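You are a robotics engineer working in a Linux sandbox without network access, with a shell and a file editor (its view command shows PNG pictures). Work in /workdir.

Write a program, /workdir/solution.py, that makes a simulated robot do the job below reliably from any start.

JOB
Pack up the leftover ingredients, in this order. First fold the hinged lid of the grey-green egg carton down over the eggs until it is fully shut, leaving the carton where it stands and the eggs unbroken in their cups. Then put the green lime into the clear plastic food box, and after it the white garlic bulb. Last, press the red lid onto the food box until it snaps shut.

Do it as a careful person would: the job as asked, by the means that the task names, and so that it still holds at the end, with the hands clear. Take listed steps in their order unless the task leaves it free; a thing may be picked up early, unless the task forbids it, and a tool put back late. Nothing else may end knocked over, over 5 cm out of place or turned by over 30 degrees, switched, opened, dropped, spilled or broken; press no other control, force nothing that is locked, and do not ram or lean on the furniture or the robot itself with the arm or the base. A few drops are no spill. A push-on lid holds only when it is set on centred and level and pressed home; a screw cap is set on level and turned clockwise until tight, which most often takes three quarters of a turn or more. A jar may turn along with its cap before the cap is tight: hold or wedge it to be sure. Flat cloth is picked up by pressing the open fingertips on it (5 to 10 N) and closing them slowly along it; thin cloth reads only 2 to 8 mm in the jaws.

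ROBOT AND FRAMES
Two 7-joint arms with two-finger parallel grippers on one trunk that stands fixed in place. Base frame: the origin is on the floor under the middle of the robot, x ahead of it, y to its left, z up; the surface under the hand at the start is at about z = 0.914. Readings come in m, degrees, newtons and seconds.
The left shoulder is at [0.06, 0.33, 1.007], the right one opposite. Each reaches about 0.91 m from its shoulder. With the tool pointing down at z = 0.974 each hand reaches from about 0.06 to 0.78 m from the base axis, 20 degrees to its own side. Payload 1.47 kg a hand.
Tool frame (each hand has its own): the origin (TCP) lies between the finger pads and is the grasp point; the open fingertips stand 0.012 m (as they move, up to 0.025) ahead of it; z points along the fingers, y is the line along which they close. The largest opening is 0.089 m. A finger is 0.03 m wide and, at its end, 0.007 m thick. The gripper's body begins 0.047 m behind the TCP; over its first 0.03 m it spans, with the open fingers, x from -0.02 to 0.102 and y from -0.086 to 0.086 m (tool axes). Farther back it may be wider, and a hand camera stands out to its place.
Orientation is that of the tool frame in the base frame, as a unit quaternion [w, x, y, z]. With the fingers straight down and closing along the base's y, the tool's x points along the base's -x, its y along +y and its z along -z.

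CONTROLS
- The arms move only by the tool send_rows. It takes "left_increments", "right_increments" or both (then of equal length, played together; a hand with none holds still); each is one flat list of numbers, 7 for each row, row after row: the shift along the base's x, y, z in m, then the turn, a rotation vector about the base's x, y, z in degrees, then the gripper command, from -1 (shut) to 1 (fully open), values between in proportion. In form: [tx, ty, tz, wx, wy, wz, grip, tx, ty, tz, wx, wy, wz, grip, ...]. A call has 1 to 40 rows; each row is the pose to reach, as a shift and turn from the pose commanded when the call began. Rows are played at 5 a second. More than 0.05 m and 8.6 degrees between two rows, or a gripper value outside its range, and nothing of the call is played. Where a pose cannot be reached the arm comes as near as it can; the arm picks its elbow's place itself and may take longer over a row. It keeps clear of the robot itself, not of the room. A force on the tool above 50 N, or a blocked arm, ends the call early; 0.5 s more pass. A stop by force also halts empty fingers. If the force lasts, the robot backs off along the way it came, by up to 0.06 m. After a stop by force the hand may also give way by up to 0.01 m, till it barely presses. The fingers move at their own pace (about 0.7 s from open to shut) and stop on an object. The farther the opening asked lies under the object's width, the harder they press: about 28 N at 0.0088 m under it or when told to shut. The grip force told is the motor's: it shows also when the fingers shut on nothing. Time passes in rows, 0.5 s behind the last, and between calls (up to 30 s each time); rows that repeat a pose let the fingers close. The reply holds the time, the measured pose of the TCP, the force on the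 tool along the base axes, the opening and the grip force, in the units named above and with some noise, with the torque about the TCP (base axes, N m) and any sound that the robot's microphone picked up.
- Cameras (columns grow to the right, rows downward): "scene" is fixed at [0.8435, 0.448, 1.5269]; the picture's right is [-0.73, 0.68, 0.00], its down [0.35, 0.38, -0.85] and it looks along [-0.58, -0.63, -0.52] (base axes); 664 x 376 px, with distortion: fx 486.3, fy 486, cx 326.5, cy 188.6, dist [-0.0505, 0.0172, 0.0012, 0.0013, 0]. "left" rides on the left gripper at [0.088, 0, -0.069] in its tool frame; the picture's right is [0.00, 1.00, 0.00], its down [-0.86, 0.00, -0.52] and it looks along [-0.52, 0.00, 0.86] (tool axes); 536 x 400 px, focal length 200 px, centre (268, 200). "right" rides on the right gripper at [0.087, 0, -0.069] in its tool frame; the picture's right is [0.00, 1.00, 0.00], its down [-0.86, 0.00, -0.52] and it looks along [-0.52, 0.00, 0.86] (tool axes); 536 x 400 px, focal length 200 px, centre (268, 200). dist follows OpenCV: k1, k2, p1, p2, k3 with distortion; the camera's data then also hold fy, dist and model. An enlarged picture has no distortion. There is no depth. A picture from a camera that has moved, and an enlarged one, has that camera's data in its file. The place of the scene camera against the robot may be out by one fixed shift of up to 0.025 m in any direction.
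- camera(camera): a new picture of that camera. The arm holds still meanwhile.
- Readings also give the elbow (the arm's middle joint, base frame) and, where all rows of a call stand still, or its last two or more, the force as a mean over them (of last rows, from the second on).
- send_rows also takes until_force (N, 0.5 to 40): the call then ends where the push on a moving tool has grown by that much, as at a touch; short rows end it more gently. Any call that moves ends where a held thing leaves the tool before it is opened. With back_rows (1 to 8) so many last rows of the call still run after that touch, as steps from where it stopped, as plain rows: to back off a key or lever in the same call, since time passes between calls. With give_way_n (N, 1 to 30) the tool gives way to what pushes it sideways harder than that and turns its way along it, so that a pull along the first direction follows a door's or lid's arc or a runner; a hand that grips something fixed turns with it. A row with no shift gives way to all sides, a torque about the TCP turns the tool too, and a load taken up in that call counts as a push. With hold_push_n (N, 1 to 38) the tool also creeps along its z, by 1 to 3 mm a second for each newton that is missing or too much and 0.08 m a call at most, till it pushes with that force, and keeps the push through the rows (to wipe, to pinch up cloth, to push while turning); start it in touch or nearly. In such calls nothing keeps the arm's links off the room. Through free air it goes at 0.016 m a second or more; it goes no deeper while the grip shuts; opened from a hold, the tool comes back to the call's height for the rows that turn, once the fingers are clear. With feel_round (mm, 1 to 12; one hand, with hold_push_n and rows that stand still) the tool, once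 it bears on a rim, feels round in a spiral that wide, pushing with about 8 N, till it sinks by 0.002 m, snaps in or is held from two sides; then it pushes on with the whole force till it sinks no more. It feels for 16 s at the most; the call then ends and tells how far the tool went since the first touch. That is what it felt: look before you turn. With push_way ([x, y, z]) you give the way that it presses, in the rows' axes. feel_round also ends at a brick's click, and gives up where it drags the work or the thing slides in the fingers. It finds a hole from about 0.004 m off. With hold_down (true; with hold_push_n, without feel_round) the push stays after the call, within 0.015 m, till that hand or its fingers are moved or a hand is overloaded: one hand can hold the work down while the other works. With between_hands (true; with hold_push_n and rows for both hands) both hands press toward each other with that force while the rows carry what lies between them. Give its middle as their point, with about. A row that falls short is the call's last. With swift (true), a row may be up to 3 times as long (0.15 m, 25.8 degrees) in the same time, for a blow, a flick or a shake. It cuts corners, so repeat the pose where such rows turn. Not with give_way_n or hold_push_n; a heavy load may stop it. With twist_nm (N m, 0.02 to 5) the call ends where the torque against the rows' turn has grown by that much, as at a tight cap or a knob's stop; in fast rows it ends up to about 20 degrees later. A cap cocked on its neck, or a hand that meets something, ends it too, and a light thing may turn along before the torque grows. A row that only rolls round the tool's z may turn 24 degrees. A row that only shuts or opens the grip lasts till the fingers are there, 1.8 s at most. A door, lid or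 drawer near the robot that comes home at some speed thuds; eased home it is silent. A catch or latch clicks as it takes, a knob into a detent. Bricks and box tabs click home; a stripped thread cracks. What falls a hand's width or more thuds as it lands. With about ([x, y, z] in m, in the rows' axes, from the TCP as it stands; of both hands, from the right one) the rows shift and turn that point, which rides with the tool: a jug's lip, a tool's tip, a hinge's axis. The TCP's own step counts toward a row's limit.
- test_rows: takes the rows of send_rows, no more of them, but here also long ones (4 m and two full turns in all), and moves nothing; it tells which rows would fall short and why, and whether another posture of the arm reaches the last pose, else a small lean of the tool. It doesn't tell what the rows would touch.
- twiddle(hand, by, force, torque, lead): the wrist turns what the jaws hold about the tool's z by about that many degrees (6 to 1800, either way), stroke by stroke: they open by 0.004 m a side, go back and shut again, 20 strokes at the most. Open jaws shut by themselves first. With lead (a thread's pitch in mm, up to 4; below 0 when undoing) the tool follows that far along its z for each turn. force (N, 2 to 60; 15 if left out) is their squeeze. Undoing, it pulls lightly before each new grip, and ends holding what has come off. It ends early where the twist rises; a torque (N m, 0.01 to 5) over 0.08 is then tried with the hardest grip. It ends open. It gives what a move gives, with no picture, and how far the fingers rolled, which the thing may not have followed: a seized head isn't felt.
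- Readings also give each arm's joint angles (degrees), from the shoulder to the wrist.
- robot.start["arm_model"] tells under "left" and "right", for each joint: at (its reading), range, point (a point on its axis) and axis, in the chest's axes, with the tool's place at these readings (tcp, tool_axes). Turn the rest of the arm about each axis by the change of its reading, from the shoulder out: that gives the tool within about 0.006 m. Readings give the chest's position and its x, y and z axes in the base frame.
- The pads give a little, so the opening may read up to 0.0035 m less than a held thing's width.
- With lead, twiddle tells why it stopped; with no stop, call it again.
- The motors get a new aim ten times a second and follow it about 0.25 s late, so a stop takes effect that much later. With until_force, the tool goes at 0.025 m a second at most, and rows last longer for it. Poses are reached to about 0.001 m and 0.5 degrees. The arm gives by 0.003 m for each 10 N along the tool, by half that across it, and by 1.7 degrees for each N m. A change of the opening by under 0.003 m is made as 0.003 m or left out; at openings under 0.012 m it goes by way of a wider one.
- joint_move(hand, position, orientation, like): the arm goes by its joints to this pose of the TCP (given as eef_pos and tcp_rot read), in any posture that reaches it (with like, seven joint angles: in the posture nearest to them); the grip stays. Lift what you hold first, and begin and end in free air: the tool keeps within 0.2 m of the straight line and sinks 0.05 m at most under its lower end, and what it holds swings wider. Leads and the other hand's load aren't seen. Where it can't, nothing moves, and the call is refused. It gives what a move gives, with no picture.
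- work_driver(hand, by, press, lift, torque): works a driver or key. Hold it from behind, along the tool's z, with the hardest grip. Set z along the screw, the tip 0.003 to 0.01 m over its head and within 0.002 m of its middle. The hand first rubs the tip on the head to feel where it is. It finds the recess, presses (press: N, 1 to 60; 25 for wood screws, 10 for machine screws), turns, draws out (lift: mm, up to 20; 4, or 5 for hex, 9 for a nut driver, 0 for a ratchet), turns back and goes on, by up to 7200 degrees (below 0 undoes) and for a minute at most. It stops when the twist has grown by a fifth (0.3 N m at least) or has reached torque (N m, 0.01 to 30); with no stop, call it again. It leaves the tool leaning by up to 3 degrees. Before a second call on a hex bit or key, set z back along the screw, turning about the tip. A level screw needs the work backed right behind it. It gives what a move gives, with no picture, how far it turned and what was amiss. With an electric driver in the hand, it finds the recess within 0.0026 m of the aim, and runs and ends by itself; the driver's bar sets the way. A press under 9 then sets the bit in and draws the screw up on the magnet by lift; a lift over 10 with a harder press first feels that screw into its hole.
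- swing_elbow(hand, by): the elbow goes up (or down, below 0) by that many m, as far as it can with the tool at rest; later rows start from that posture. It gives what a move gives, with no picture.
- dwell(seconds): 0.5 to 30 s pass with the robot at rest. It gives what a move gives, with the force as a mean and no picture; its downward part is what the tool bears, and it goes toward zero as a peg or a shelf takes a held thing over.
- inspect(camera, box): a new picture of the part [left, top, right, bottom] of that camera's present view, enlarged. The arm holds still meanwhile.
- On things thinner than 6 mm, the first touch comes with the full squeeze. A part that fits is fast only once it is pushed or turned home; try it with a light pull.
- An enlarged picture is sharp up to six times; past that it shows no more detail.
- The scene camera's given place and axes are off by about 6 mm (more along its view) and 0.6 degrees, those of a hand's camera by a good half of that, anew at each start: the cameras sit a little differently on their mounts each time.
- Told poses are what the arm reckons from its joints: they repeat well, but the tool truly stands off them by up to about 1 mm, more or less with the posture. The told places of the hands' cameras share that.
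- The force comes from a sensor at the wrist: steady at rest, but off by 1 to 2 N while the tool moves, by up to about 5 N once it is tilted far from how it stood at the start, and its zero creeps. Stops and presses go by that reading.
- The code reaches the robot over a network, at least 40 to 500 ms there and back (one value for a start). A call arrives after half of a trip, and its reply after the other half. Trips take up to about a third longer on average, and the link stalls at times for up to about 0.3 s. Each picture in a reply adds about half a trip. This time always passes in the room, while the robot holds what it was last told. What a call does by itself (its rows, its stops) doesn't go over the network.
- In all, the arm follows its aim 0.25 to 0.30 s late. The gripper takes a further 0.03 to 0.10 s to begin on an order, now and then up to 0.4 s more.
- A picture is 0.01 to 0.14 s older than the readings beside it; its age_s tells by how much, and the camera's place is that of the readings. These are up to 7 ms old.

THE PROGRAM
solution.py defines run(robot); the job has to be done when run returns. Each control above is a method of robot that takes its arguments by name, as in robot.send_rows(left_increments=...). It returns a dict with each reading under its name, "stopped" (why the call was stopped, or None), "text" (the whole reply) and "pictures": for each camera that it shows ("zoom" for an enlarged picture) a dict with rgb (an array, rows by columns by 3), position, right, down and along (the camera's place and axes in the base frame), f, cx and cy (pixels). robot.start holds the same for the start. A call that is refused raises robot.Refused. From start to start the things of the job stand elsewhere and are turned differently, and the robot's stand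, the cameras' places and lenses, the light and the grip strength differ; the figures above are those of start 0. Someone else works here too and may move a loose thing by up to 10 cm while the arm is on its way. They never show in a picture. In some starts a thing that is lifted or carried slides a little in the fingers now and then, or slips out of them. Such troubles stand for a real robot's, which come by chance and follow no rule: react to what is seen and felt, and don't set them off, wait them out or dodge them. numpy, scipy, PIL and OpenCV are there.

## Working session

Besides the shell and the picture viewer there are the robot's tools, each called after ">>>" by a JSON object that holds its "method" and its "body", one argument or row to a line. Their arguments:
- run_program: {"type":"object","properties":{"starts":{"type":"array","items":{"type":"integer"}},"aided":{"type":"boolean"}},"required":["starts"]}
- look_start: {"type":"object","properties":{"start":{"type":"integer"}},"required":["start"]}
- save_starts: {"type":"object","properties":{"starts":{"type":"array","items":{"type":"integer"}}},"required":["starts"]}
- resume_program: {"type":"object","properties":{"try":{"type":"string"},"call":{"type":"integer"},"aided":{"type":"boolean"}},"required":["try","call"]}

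Start 0 reads:
clock: 0.0
left_eef_pos: [0.2999, 0.1125, 1.2767]
left_tcp_rot: [0.0, 0.0, 1.0, 0.0]
left_wrist_force: [0.0, 0.0, 0.0]
left_wrist_torque: [0.0, 0.0, 0.0]
left_finger_gap: 0.0889
left_finger_force: 0.0
left_joint angles: [41.5, -15.2, 0.5, 79.1, 0.1, 116.0, -138.0]
left_elbow: [0.0403, 0.347, 1.304]
right_eef_pos: [0.2662, -0.1784, 1.295]
right_tcp_rot: [0.0, 0.001, 1.0, 0.0]
right_wrist_force: [0.0, 0.0, 0.0]
right_wrist_torque: [0.0, 0.0, 0.0]
right_finger_gap: 0.0889
right_finger_force: 0.1
right_joint angles: [53.4, -24.5, -9.3, 82.2, -4.5, 121.9, -137.3]
right_elbow: [0.0222, -0.3952, 1.2949]
chest position: [-0.0001, -0.0001, 1.007]
chest axes: [[1.0, -0.0002, 0.0], [0.0002, 1.0, 0.0], [0.0, 0.0, 1.0]]
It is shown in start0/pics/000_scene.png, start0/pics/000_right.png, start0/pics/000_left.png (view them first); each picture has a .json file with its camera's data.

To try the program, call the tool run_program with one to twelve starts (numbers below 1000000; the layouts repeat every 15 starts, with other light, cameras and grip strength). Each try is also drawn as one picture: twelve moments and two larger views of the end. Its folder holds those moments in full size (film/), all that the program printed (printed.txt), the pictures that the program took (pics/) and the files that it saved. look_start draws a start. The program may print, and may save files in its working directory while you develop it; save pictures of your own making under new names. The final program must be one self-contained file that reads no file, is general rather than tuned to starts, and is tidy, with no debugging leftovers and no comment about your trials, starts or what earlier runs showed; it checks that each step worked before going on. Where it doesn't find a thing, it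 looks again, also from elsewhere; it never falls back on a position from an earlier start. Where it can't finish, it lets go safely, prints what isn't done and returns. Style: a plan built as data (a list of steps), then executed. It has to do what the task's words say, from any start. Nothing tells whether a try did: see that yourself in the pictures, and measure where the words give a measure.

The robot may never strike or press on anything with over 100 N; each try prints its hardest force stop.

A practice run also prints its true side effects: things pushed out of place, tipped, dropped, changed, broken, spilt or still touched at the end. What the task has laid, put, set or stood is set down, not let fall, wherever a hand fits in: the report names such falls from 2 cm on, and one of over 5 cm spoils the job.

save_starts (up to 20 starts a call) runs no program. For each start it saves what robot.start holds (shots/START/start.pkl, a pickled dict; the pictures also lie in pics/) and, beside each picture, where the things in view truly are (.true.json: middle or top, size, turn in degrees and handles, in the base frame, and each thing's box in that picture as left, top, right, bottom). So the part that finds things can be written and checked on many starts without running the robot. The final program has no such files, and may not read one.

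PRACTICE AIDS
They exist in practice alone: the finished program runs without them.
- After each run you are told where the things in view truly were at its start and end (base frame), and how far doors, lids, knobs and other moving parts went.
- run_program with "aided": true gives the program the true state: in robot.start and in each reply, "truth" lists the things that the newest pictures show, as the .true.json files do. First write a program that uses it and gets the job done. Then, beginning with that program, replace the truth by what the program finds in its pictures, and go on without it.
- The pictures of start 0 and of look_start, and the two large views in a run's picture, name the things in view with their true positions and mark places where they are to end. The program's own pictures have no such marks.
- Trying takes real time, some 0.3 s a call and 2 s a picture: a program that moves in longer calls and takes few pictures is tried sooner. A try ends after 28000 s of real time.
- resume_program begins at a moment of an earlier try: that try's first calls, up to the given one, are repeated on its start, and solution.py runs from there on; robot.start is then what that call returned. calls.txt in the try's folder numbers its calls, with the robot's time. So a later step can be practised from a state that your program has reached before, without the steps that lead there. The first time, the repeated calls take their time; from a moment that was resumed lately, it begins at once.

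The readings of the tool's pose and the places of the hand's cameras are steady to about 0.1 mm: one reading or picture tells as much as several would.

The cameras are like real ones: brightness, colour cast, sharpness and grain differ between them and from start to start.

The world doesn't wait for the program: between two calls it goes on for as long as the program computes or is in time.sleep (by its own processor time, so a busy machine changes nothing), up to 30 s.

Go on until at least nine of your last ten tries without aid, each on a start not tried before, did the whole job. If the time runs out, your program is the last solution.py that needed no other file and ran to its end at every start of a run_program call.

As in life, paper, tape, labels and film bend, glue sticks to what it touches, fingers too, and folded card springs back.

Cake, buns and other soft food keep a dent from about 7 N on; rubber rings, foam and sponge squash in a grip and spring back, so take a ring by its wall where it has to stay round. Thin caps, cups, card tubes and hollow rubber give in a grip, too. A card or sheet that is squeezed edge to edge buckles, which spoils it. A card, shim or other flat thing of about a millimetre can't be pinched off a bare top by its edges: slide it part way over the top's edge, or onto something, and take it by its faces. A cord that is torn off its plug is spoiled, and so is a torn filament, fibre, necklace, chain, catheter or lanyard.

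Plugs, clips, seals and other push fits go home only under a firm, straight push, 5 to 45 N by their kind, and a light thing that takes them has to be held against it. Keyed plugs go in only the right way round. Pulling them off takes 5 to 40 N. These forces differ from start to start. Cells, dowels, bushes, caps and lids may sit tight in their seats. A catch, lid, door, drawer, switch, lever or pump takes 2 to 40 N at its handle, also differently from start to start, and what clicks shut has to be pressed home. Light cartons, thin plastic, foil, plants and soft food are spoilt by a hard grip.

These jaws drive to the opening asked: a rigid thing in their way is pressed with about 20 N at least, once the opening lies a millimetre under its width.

```bash
cd /workdir; ls -laR . | head -50; cat start0/pics/*.json; python3 -c "import cv2, scipy, numpy, sys; print(cv2.__version__, scipy.__version__, numpy.__version__, sys.version)"; nproc; free -g
```

```text
.:
total 16
drwxr-xr-x  4 agent agent 4096 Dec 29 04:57 .
drwxr-xr-x 22 root  root  4096 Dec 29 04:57 ..
drwxr-xr-x  2 agent agent 4096 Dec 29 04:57 pics
drwxr-xr-x  3 agent agent 4096 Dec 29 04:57 start0

./pics:
total 8
drwxr-xr-x 2 agent agent 4096 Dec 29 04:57 .
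drwxr-xr-x 4 agent agent 4096 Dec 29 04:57 ..

./start0:
total 12
drwxr-xr-x 3 agent agent 4096 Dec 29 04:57 .
drwxr-xr-x 4 agent agent 4096 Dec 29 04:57 ..
drwxr-xr-x 2 agent agent 4096 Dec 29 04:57 pics

./start0/pics:
total 908
drwxr-xr-x 2 agent agent   4096 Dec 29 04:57 .
drwxr-xr-x 3 agent agent   4096 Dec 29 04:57 ..
-rw-r--r-- 1 agent agent    197 Jan  1  1970 000_left.json
-rw-r--r-- 1 agent agent 288158 Jan  1  1970 000_left.png
-rw-r--r-- 1 agent agent    197 Jan  1  1970 000_right.json
-rw-r--r-- 1 agent agent 283721 Jan  1  1970 000_right.png
-rw-r--r-- 1 agent agent    275 Jan  1  1970 000_scene.json
-rw-r--r-- 1 agent agent 330605 Jan  1  1970 000_scene.png
{"position": [0.2125, 0.1134, 1.3449], "right": [-0.0002, 1.0, -0.0006], "down": [0.8558, 0.0005, 0.5173], "along": [0.5173, -0.0004, -0.8558], "f": 199.5, "cx": 268.0, "cy": 200.0, "age_s": 0.042}{"position": [0.1804, -0.1775, 1.3641], "right": [0.0004, 1.0, 0.0001], "down": [0.8563, -0.0004, 0.5164], "along": [0.5164, -0.0002, -0.8563], "f": 199.5, "cx": 268.0, "cy": 200.0, "age_s": 0.049}{"position": [0.8435, 0.448, 1.5269], "right": [-0.7335, 0.6797, 0.0], "down": [0.3546, 0.3826, -0.8531], "along": [-0.5799, -0.6258, -0.5217], "f": 486.3, "cx": 326.5, "cy": 188.6, "fy": 486.0, "dist": [-0.0505, 0.0172, 0.0012, 0.0013, 0], "model": "radial", "age_s": 0.021}4.12.0 1.16.1 2.3.5 3.13.15 (main, Aug  5 2026, 12:25:43) [GCC 15.3.0]
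2
               total        used        free      shared  buff/cache   available
Mem:               3           0           3           0           0           3
Swap:              0           0           0
```

View /workdir/start0/pics/000_scene.png

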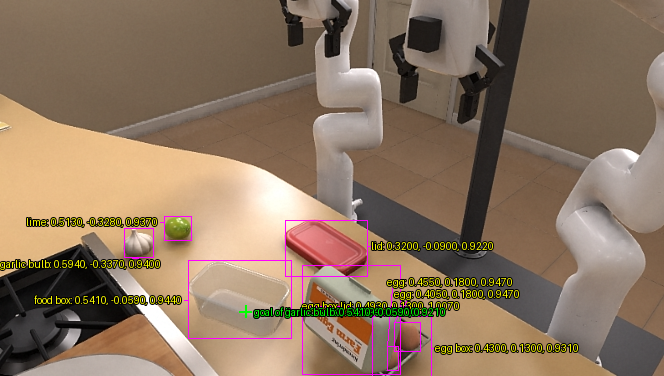

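View /workdir/start0/pics/000_right.png

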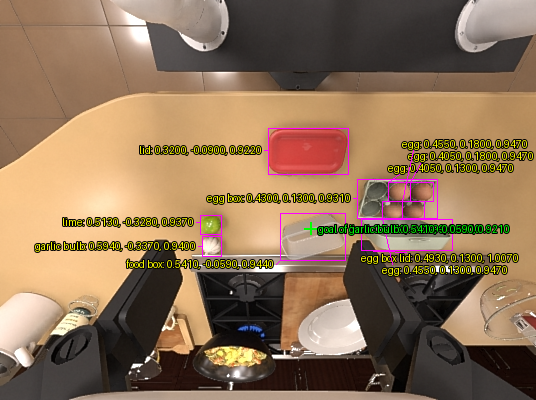

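View /workdir/start0/pics/000_left.png

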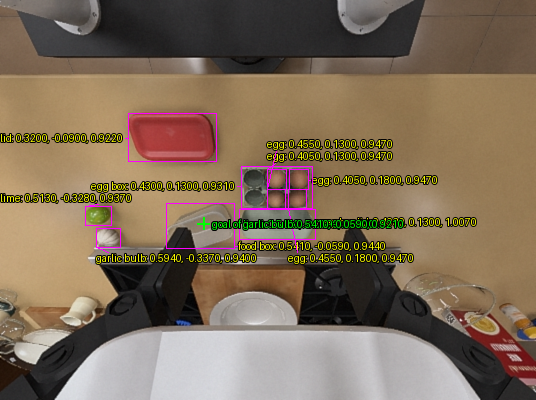

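>>> {"method": "save_starts", "body": {
  "starts": [0,1,2,3,4,5,6,7,8,9,10,11,12,13,14]
}}

```text
shots/0: start.pkl, pics/000_scene.true.json, pics/000_right.true.json, pics/000_left.true.json
shots/1: start.pkl, pics/000_scene.true.json, pics/000_right.true.json, pics/000_left.true.json
shots/2: start.pkl, pics/000_scene.true.json, pics/000_right.true.json, pics/000_left.true.json
shots/3: start.pkl, pics/000_scene.true.json, pics/000_right.true.json, pics/000_left.true.json
shots/4: start.pkl, pics/000_scene.true.json, pics/000_right.true.json, pics/000_left.true.json
shots/5: start.pkl, pics/000_scene.true.json, pics/000_right.true.json, pics/000_left.true.json
shots/6: start.pkl, pics/000_scene.true.json, pics/000_right.true.json, pics/000_left.true.json
shots/7: start.pkl, pics/000_scene.true.json, pics/000_right.true.json, pics/000_left.true.json
shots/8: start.pkl, pics/000_scene.true.json, pics/000_right.true.json, pics/000_left.true.json
shots/9: start.pkl, pics/000_scene.true.json, pics/000_right.true.json, pics/000_left.true.json
shots/10: start.pkl, pics/000_scene.true.json, pics/000_right.true.json, pics/000_left.true.json
shots/11: start.pkl, pics/000_scene.true.json, pics/000_right.true.json, pics/000_left.true.json
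shots/12: start.pkl, pics/000_scene.true.json, pics/000_right.true.json, pics/000_left.true.json
shots/13: start.pkl, pics/000_scene.true.json, pics/000_right.true.json, pics/000_left.true.json
shots/14: start.pkl, pics/000_scene.true.json, pics/000_right.true.json, pics/000_left.true.json
```

```bash
cd /workdir; cat shots/0/pics/000_left.true.json; echo; python3 -c "
import pickle
d=pickle.load(open('shots/0/start.pkl','rb'))
for k,v in d.items():
    if k=='pictures':
        for c,p in v.items(): print(c,{a:(b if a!='rgb' else b.shape) for a,b in p.items()})
    else: print(k,repr(v))
"
```

```text
{"time_s": 0.0, "things": [{"name": "egg box lid", "centre": [0.493, 0.13, 1.007], "handles": [[0.46, 0.13, 1.056]], "moves": "turns", "axis": [0.0, 1.0, 0.0], "pivot": [0.483, 0.13, 0.949], "now": 75.0, "shut_open": [0.0, 150.0], "box": [239, 209, 315, 239]}, {"name": "lime", "centre": [0.513, -0.328, 0.937], "size": [0.059, 0.048, 0.046], "yaw": 107.0, "tilt": 0, "foot_top_z": [0.914, 0.96], "box": [85, 206, 111, 225]}, {"name": "food box", "centre": [0.541, -0.059, 0.944], "size": [0.162, 0.09, 0.061], "yaw": -68.0, "tilt": 0, "foot_top_z": [0.914, 0.975], "box": [166, 203, 234, 248]}, {"name": "garlic bulb", "centre": [0.594, -0.337, 0.94], "size": [0.056, 0.056, 0.051], "yaw": 65.0, "tilt": 0, "foot_top_z": [0.914, 0.965], "box": [96, 228, 120, 247]}, {"name": "egg", "centre": [0.405, 0.13, 0.947], "size": [0.043, 0.043, 0.057], "yaw": 180.0, "tilt": 0, "foot_top_z": [0.919, 0.976], "box": [267, 169, 286, 189]}, {"name": "egg", "centre": [0.405, 0.18, 0.947], "size": [0.043, 0.043, 0.057], "yaw": 180.0, "tilt": 0, "foot_top_z": [0.919, 0.976], "box": [289, 169, 308, 189]}, {"name": "egg", "centre": [0.455, 0.13, 0.947], "size": [0.043, 0.043, 0.057], "yaw": 180.0, "tilt":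 0, "foot_top_z": [0.919, 0.976], "box": [267, 189, 285, 208]}, {"name": "egg box", "centre": [0.43, 0.13, 0.931], "size": [0.156, 0.106, 0.034], "yaw": -90.0, "tilt": 0, "foot_top_z": [0.914, 0.948], "box": [241, 166, 312, 208]}, {"name": "egg", "centre": [0.455, 0.18, 0.947], "size": [0.043, 0.043, 0.057], "yaw": 180.0, "tilt": 0, "foot_top_z": [0.919, 0.976], "box": [288, 189, 306, 208]}, {"name": "lid", "centre": [0.32, -0.09, 0.922], "size": [0.17, 0.098, 0.017], "yaw": -90.0, "tilt": 0, "foot_top_z": [0.914, 0.931], "box": [128, 113, 216, 161]}]}
stopped None
text 'clock: 0.0\nleft_eef_pos: [0.2999, 0.1125, 1.2767]\nleft_tcp_rot: [0.0, 0.0, 1.0, 0.0]\nleft_wrist_force: [0.0, 0.0, 0.0]\nleft_wrist_torque: [0.0, 0.0, 0.0]\nleft_finger_gap: 0.0889\nleft_finger_force: 0.0\nleft_joint angles: [41.5, -15.2, 0.5, 79.1, 0.1, 116.0, -138.0]\nleft_elbow: [0.0403, 0.347, 1.304]\nright_eef_pos: [0.2662, -0.1784, 1.295]\nright_tcp_rot: [0.0, 0.001, 1.0, 0.0]\nright_wrist_force: [0.0, 0.0, 0.0]\nright_wrist_torque: [0.0, 0.0, 0.0]\nright_finger_gap: 0.0889\nright_finger_force: 0.1\nright_joint angles: [53.4, -24.5, -9.3, 82.2, -4.5, 121.9, -137.3]\nright_elbow: [0.0222, -0.3952, 1.2949]\nchest position: [-0.0001, -0.0001, 1.007]\nchest axes: [[1.0, -0.0002, 0.0], [0.0002, 1.0, 0.0], [0.0, 0.0, 1.0]]'
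clock 0.0
left_eef_pos [0.2999, 0.1125, 1.2767]
left_tcp_rot [0.0, 0.0, 1.0, 0.0]
left_wrist_force [0.0, 0.0, 0.0]
left_wrist_torque [0.0, 0.0, 0.0]
left_finger_gap 0.0889
left_finger_force 0.0
left_joint angles [41.5, -15.2, 0.5, 79.1, 0.1, 116.0, -138.0]
left_elbow [0.0403, 0.347, 1.304]
right_eef_pos [0.2662, -0.1784, 1.295]
right_tcp_rot [0.0, 0.001, 1.0, 0.0]
right_wrist_force [0.0, 0.0, 0.0]
right_wrist_torque [0.0, 0.0, 0.0]
right_finger_gap 0.0889
right_finger_force 0.1
right_joint angles [53.4, -24.5, -9.3, 82.2, -4.5, 121.9, -137.3]
right_elbow [0.0222, -0.3952, 1.2949]
chest position [-0.0001, -0.0001, 1.007]
chest axes [[1.0, -0.0002, 0.0], [0.0002, 1.0, 0.0], [0.0, 0.0, 1.0]]
scene {'position': array([0.8435, 0.448 , 1.5269]), 'right': array([-0.7335,  0.6797,  0.    ]), 'down': array([ 0.3546,  0.3826, -0.8531]), 'along': array([-0.5799, -0.6258, -0.5217]), 'f': 486.3, 'cx': 326.5, 'cy': 188.6, 'fy': 486.0, 'dist': array([-0.0505,  0.0172,  0.0012,  0.0013,  0.    ]), 'model': 'radial', 'age_s': 0.021, 'rgb': (376, 664, 3)}
right {'position': array([ 0.1804, -0.1775,  1.3641]), 'right': array([4.e-04, 1.e+00, 1.e-04]), 'down': array([ 8.563e-01, -4.000e-04,  5.164e-01]), 'along': array([ 5.164e-01, -2.000e-04, -8.563e-01]), 'f': 199.5, 'cx': 268.0, 'cy': 200.0, 'age_s': 0.049, 'rgb': (400, 536, 3)}
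left {'position': array([0.2125, 0.1134, 1.3449]), 'right': array([-2.e-04,  1.e+00, -6.e-04]), 'down': array([8.558e-01, 5.000e-04, 5.173e-01]), 'along': array([ 5.173e-01, -4.000e-04, -8.558e-01]), 'f': 199.5, 'cx': 268.0, 'cy': 200.0, 'age_s': 0.042, 'rgb': (400, 536, 3)}
arm_model {'left': {'at': [41.46, -15.17, 0.52, 79.12, 0.14, 116.01, -137.99], 'range': [[-175.0, 175.0], [-116.0, 118.0], [-175.0, 175.0], [-3.0, 181.0], [-175.0, 175.0], [-95.0, 178.0], [-175.0, 175.0]], 'point': [[0.06, 0.33, 0.0], [0.06, 0.33, 0.0], [0.0026, 0.3808, 0.2828], [0.0402, 0.3468, 0.2965], [0.2434, 0.1634, 0.5165], [0.2434, 0.1634, 0.5165], [0.2999, 0.1125, 0.4196]], 'axis': [[0.0, 0.0, -1.0], [0.6621, 0.7494, 0.0], [0.196, -0.1732, -0.9652], [0.6687, 0.7436, 0.0024], [-0.6674, 0.6016, -0.439], [0.6695, 0.7428, 0.0001], [-0.0005, 0.0003, 1.0]], 'slides': [False, False, False, False, False, False, False], 'tcp': [0.3, 0.1125, 0.2698], 'tool_axes': [[-1.0, 0.0004, -0.0005], [0.0004, 1.0, -0.0003], [0.0005, -0.0003, -1.0]]}, 'right': {'at': [53.42, -24.48, -9.25, 82.21, -4.45, 121.91, -137.31], 'range': [[-175.0, 175.0], [-116.0, 118.0], [-175.0, 175.0], [-3.0, 181.0], [-175.0, 175.0], [-95.0, 178.0], [-175.0, 175.0]], 'point': [[0.06, -0.33, 0.0], [0.06, -0.33, 0.0], [-0.0123, -0.4275, 0.2667], [0.0225, -0.3947, 0.2881], [0.2106, -0.2299, 0.5347], [0.2106, -0.2299, 0.5347], [0.2665, -0.1784, 0.4377]], 'axis': [[0.0, 0.0, 1.0], [-0.8031, 0.5959, 0.0], [-0.2469, -0.3328, 0.9101], [-0.7054, 0.7057, 0.0666], [0.6248, 0.5747, 0.5285], [-0.6773, 0.7357, 0.0008], [-0.0006, 0.0005, -1.0]], 'slides': [False, False, False, False, False, False, False], 'tcp': [0.2664, -0.1784, 0.2879], 'tool_axes': [[-1.0, 0.0009, 0.0006], [0.0009, 1.0, 0.0005], [-0.0006, 0.0005, -1.0]]}}
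```

```bash
cd /workdir; mkdir -p dev; cat > dev/mont.py <<'E'
import cv2,numpy as np,sys
for cam in ['scene','left','right']:
    ims=[cv2.imread(f'shots/{i}/pics/000_{cam}.png') for i in range(15)]
    for i,im in enumerate(ims): cv2.putText(im,str(i),(5,25),0,0.8,(0,255,255),2)
    h=max(im.shape[0] for im in ims); w=max(im.shape[1] for im in ims)
    ims=[cv2.copyMakeBorder(im,0,h-im.shape[0],0,w-im.shape[1],0) for im in ims]
    cv2.imwrite(f'dev/m_{cam}.png',np.vstack([np.hstack(ims[r*3:r*3+3]) for r in range(5)]))
E
python3 dev/mont.py
```

```text
(no output)
```

View /workdir/dev/m_scene.png

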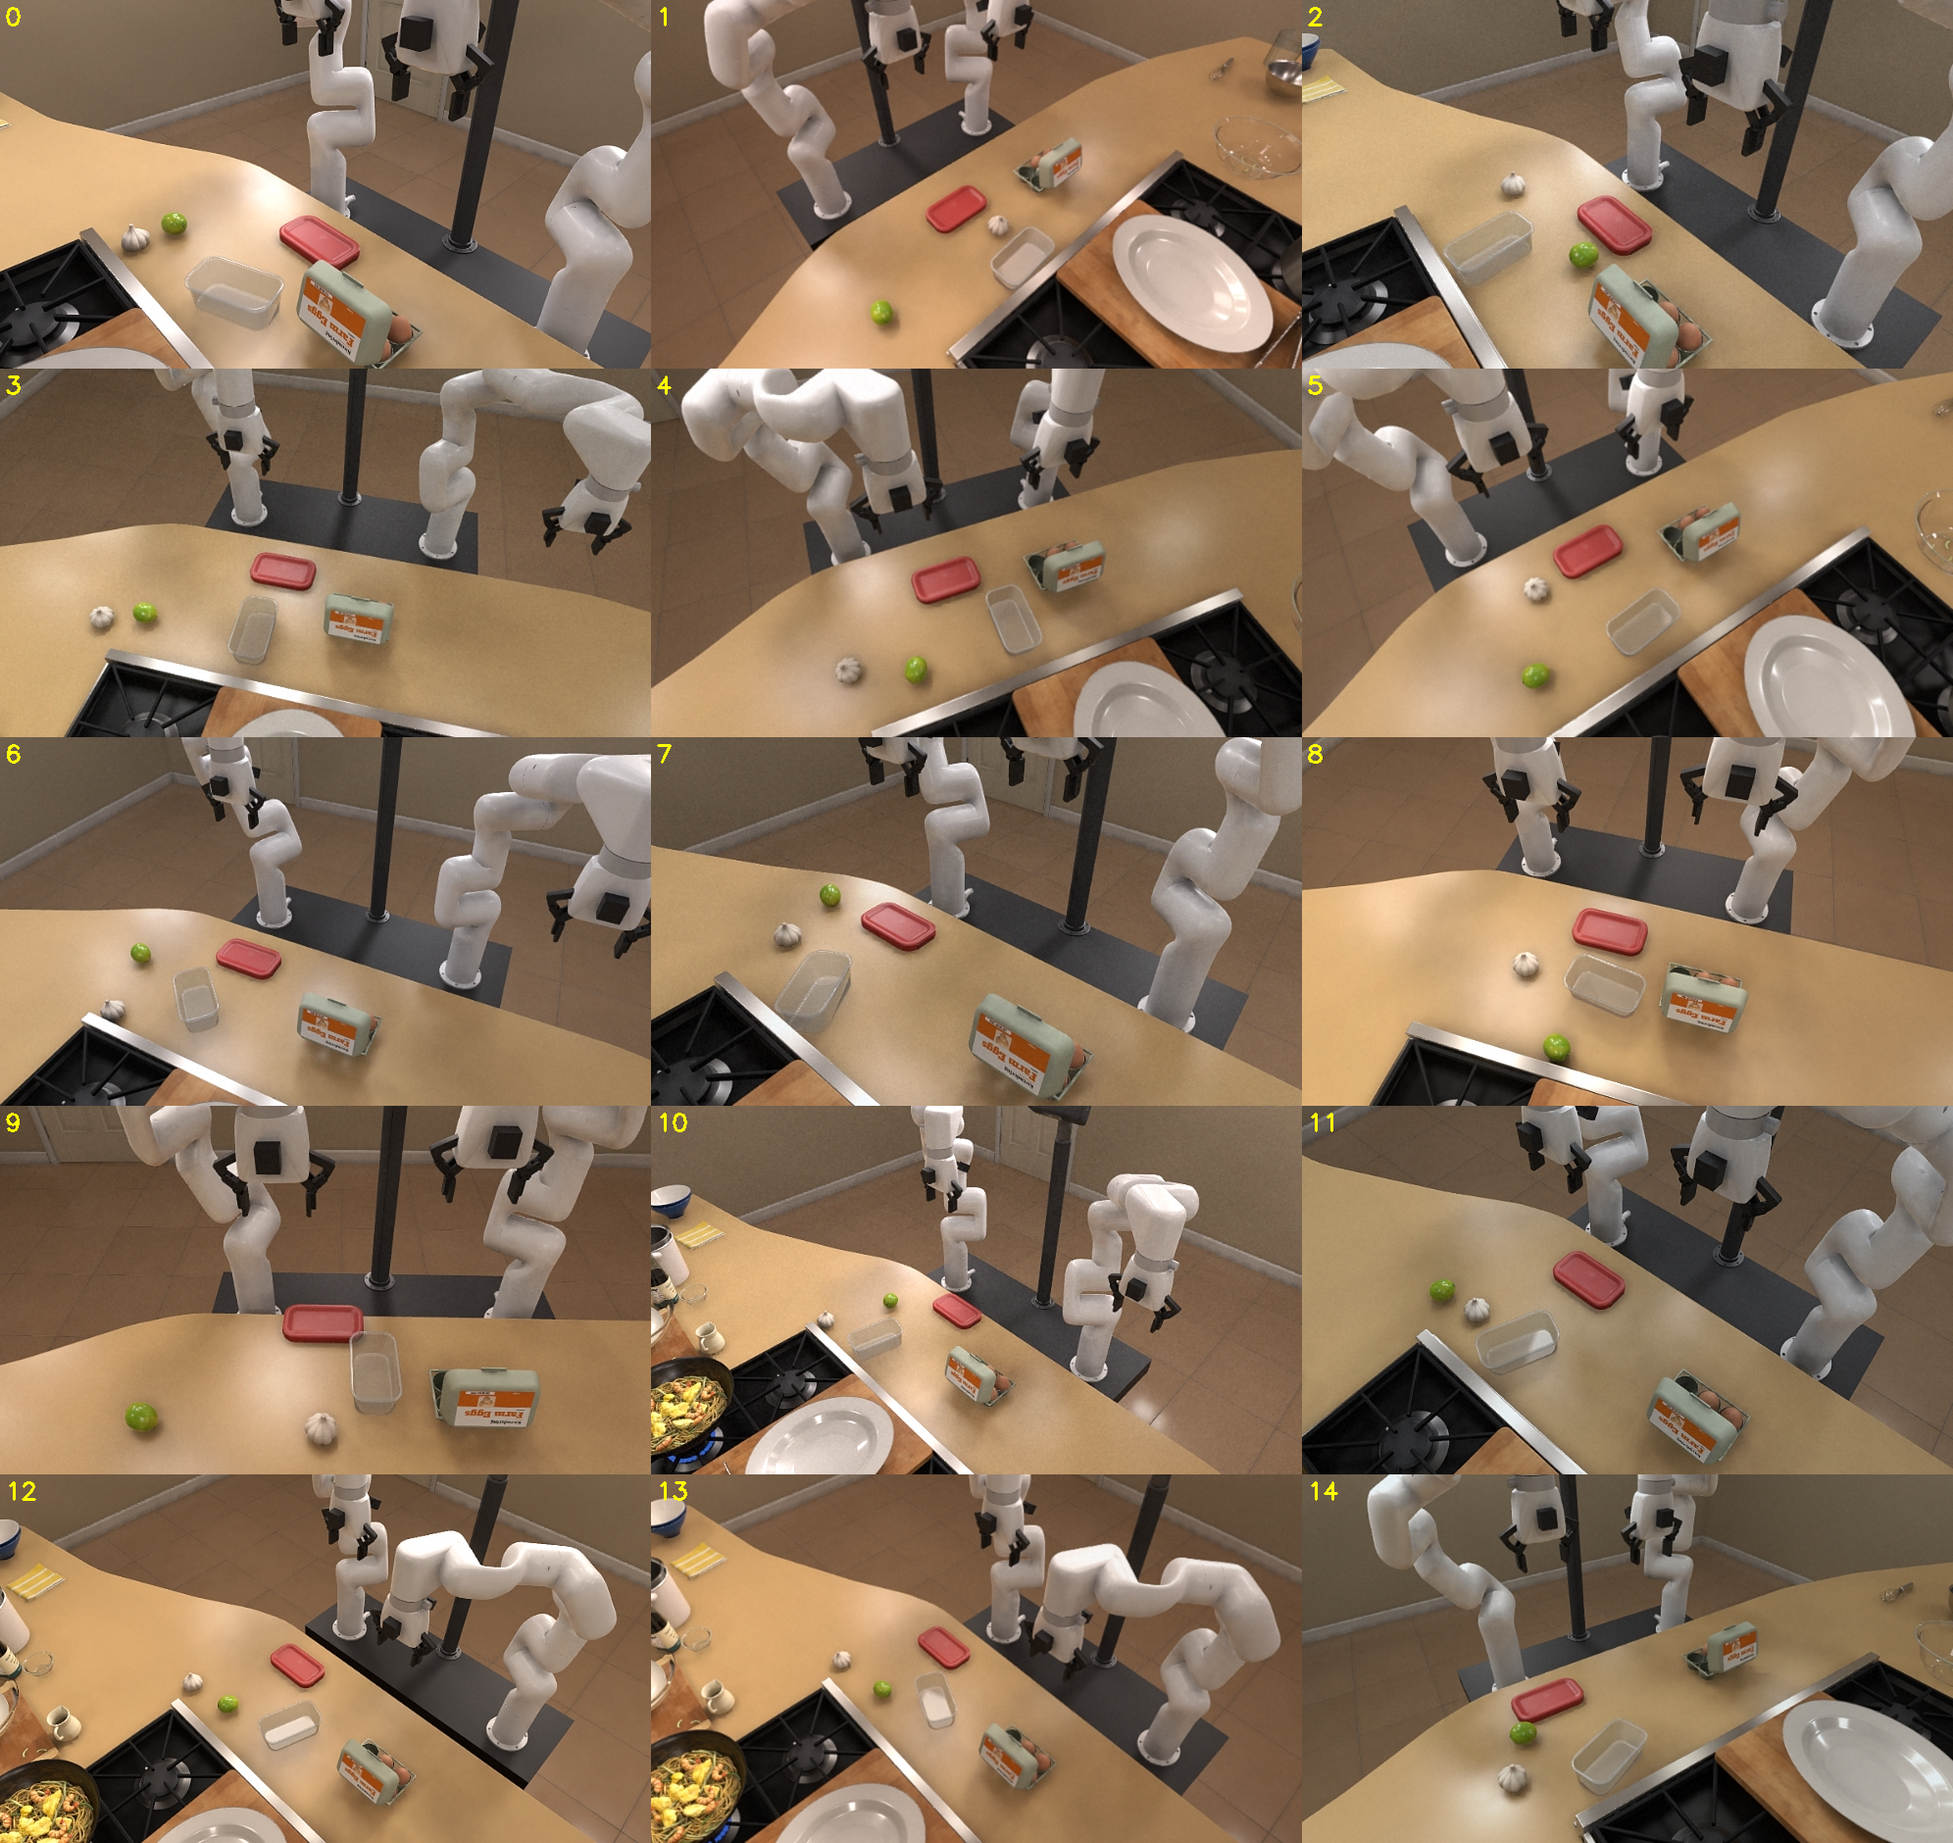

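View /workdir/dev/m_right.png

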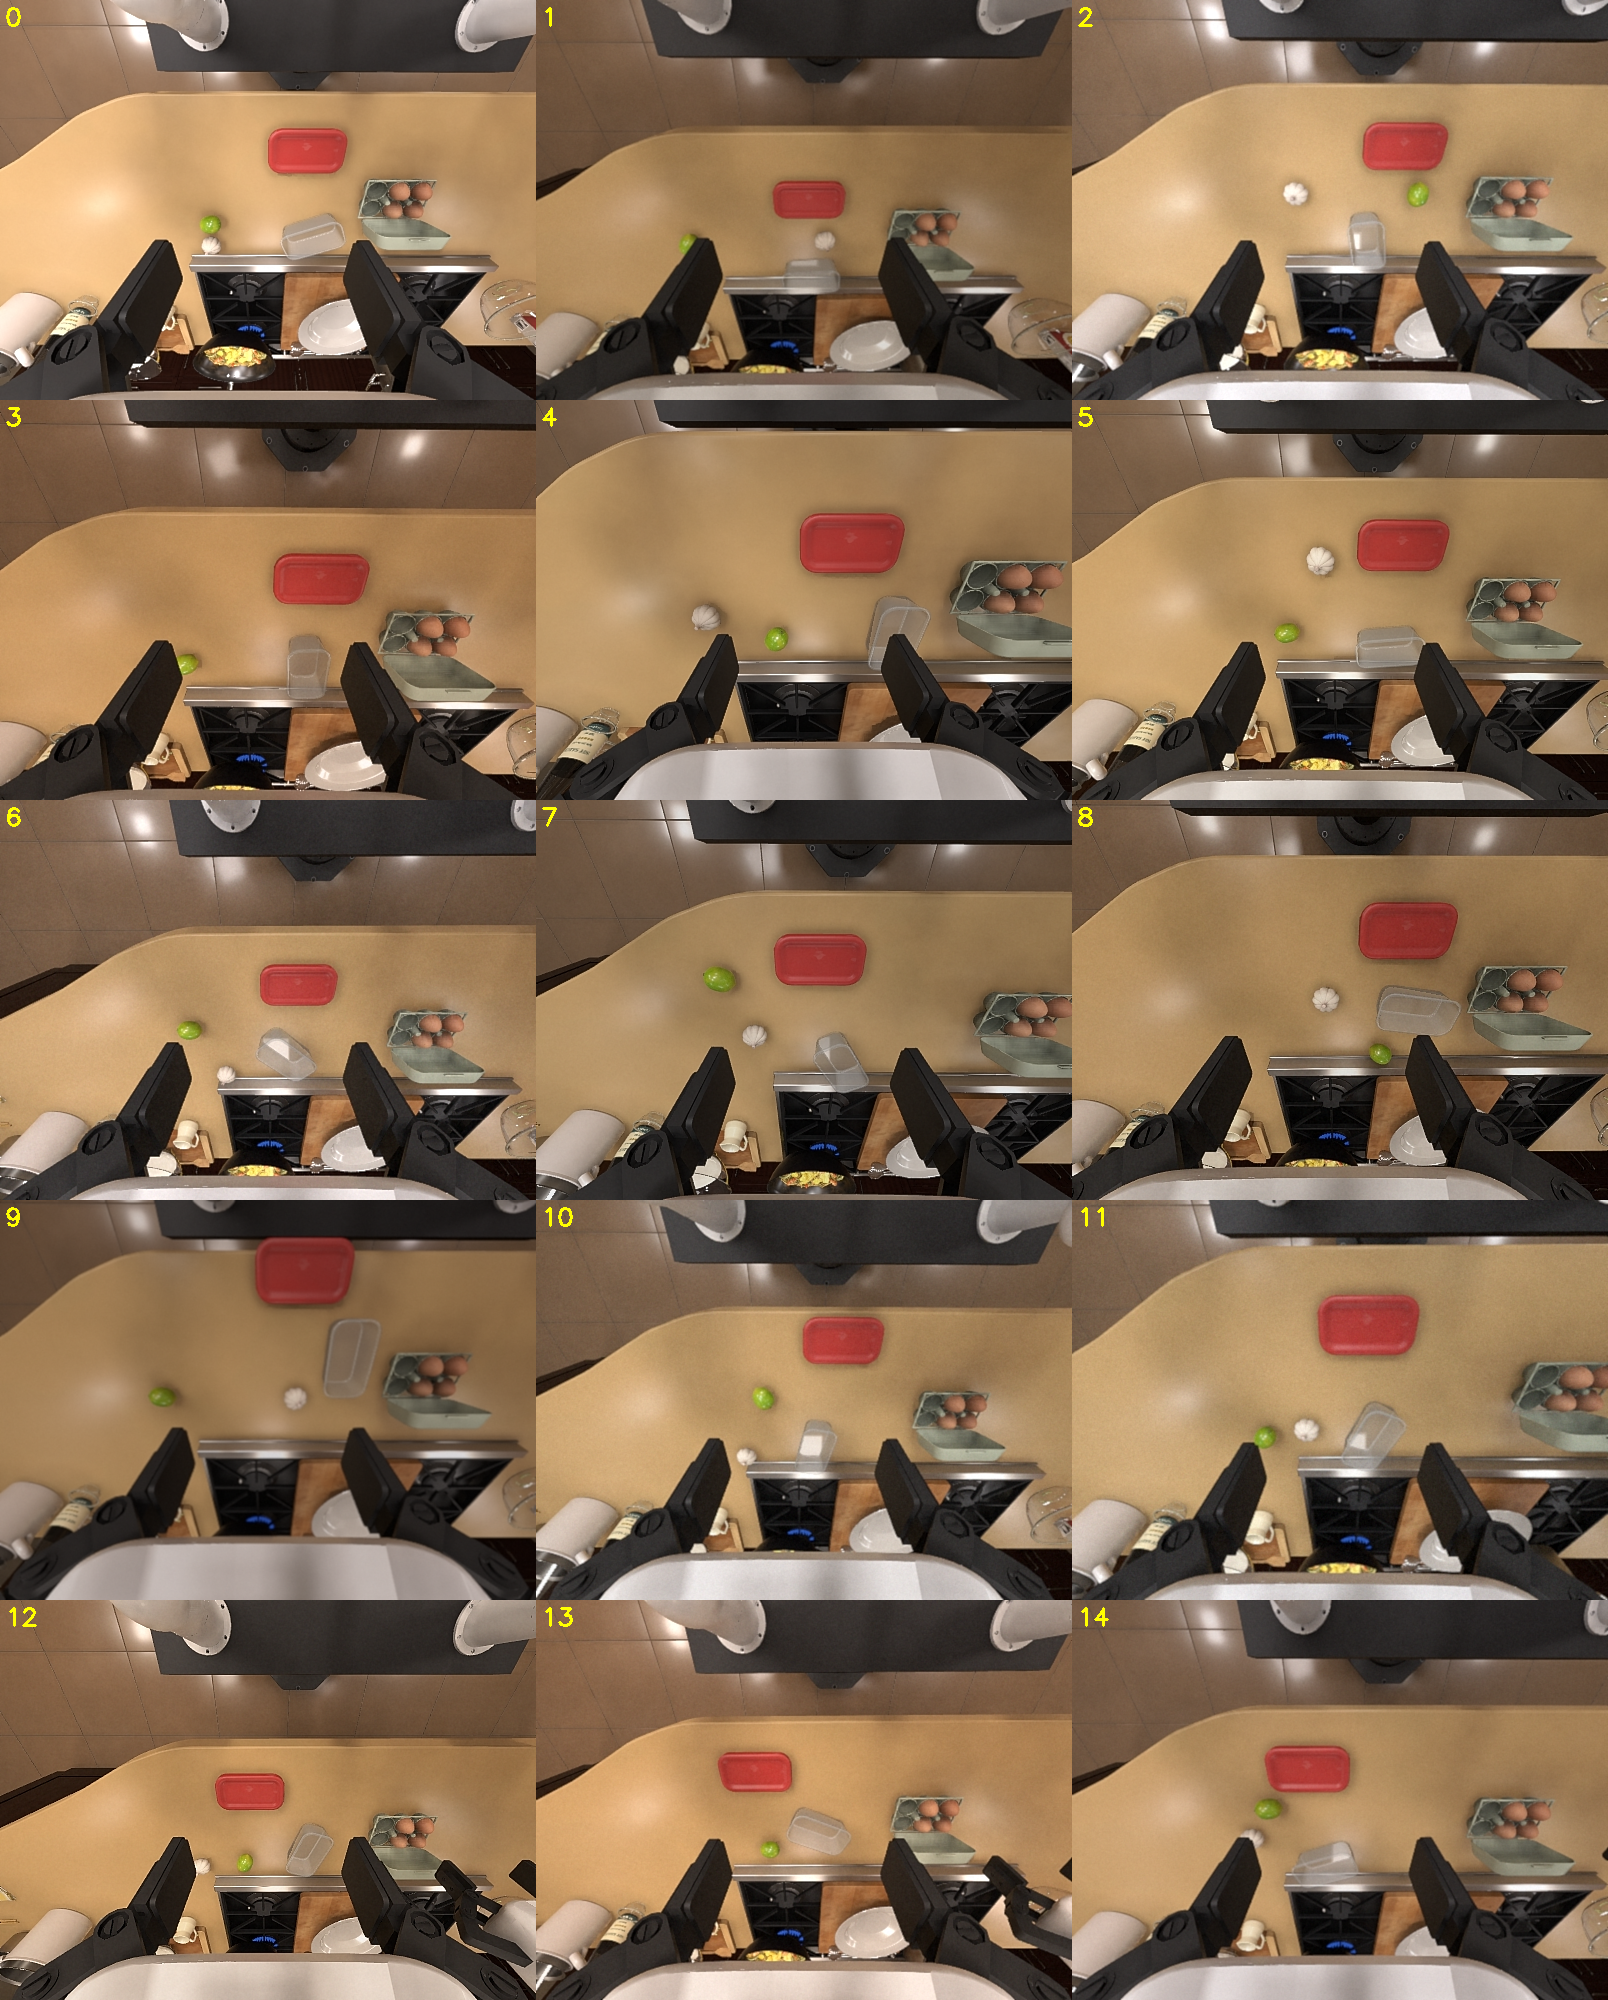

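```bash
cd /workdir; cat > dev/tr.py <<'E'
import json,pickle
for i in range(15):
    T={}
    for cam in ['scene','left','right']:
        for t in json.load(open(f'shots/{i}/pics/000_{cam}.true.json'))['things']:
            T[(t['name'],tuple(t['centre']))]=t
    d=pickle.load(open(f'shots/{i}/start.pkl','rb'))
    print(i,d['left_eef_pos'],d['right_eef_pos'],d['chest position'],d['left_tcp_rot'],d['right_tcp_rot'], d['pictures']['scene']['position'])
    ne=0
    for k,t in sorted(T.items()):
        if t['name']=='egg': ne+=1; continue
        t.pop('box'); 
        print('   ',*[f'{v}' for a,v in t.items() if a not in('moves','tilt','shut_open')])
    print('    eggs',ne)
E
python3 dev/tr.py
```

```text
0 [0.2999, 0.1125, 1.2767] [0.2662, -0.1784, 1.295] [-0.0001, -0.0001, 1.007] [0.0, 0.0, 1.0, 0.0] [0.0, 0.001, 1.0, 0.0] [0.8435 0.448  1.5269]
    egg box [0.43, 0.13, 0.931] [0.156, 0.106, 0.034] -90.0 [0.914, 0.948]
    egg box lid [0.493, 0.13, 1.007] [[0.46, 0.13, 1.056]] [0.0, 1.0, 0.0] [0.483, 0.13, 0.949] 75.0
    food box [0.541, -0.059, 0.944] [0.162, 0.09, 0.061] -68.0 [0.914, 0.975]
    garlic bulb [0.594, -0.337, 0.94] [0.056, 0.056, 0.051] 65.0 [0.914, 0.965]
    lid [0.32, -0.09, 0.922] [0.17, 0.098, 0.017] -90.0 [0.914, 0.931]
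    lime [0.513, -0.328, 0.937] [0.059, 0.048, 0.046] 107.0 [0.914, 0.96]
    eggs 4
1 [0.3562, 0.1619, 1.261] [0.2991, -0.1157, 1.2675] [-0.0001, 0.0001, 1.007] [0.0, 0.0, 1.0, 0.0] [0.0, 0.0, 1.0, 0.0] [ 0.9652 -0.4679  1.7085]
    egg box [0.53, 0.18, 0.931] [0.156, 0.106, 0.034] -90.0 [0.914, 0.948]
    egg box lid [0.593, 0.18, 1.007] [[0.56, 0.18, 1.056]] [0.0, 1.0, 0.0] [0.583, 0.18, 0.949] 75.0
    food box [0.701, -0.092, 0.944] [0.162, 0.09, 0.061] 94.0 [0.914, 0.975]
    garlic bulb [0.583, -0.057, 0.94] [0.056, 0.056, 0.051] -141.0 [0.914, 0.965]
    lid [0.462, -0.1, 0.922] [0.17, 0.098, 0.017] -90.0 [0.914, 0.931]
    lime [0.588, -0.416, 0.937] [0.059, 0.048, 0.046] -10.0 [0.914, 0.96]
    eggs 4
2 [0.3577, 0.1582, 1.2487] [0.3354, -0.2014, 1.2721] [-0.0, 0.0001, 1.0069] [-0.001, 0.0, 1.0, -0.001] [0.0, 0.0, 1.0, 0.0] [0.7799 0.4618 1.5532]
    egg box [0.48, 0.18, 0.931] [0.156, 0.106, 0.034] -90.0 [0.914, 0.948]
    egg box lid [0.543, 0.18, 1.007] [[0.51, 0.18, 1.056]] [0.0, 1.0, 0.0] [0.533, 0.18, 0.949] 75.0
    food box [0.61, -0.132, 0.944] [0.162, 0.09, 0.061] 8.0 [0.914, 0.975]
    garlic bulb [0.48, -0.306, 0.94] [0.056, 0.056, 0.051] -16.0 [0.914, 0.965]
    lid [0.37, -0.068, 0.922] [0.17, 0.098, 0.017] -90.0 [0.914, 0.931]
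    lime [0.476, -0.021, 0.937] [0.059, 0.048, 0.046] -4.0 [0.914, 0.96]
    eggs 4
3 [0.3942, 0.5501, 1.167] [0.3426, -0.1906, 1.196] [-0.0, 0.0, 1.007] [0.0, 0.0, 1.0, 0.0] [0.0, 0.001, 1.0, -0.001] [1.1323 0.181  1.8793]
    egg box lid [0.593, 0.13, 1.007] [[0.56, 0.13, 1.056]] [0.0, 1.0, 0.0] [0.583, 0.13, 0.949] 75.0
    food box [0.629, -0.1, 0.944] [0.162, 0.09, 0.061] -177.0 [0.914, 0.975]Traceback (most recent call last):
  File "/workdir/dev/tr.py", line 12, in <module>
    t.pop('box');
    ~~~~~^^^^^^^
KeyError: 'box'
```

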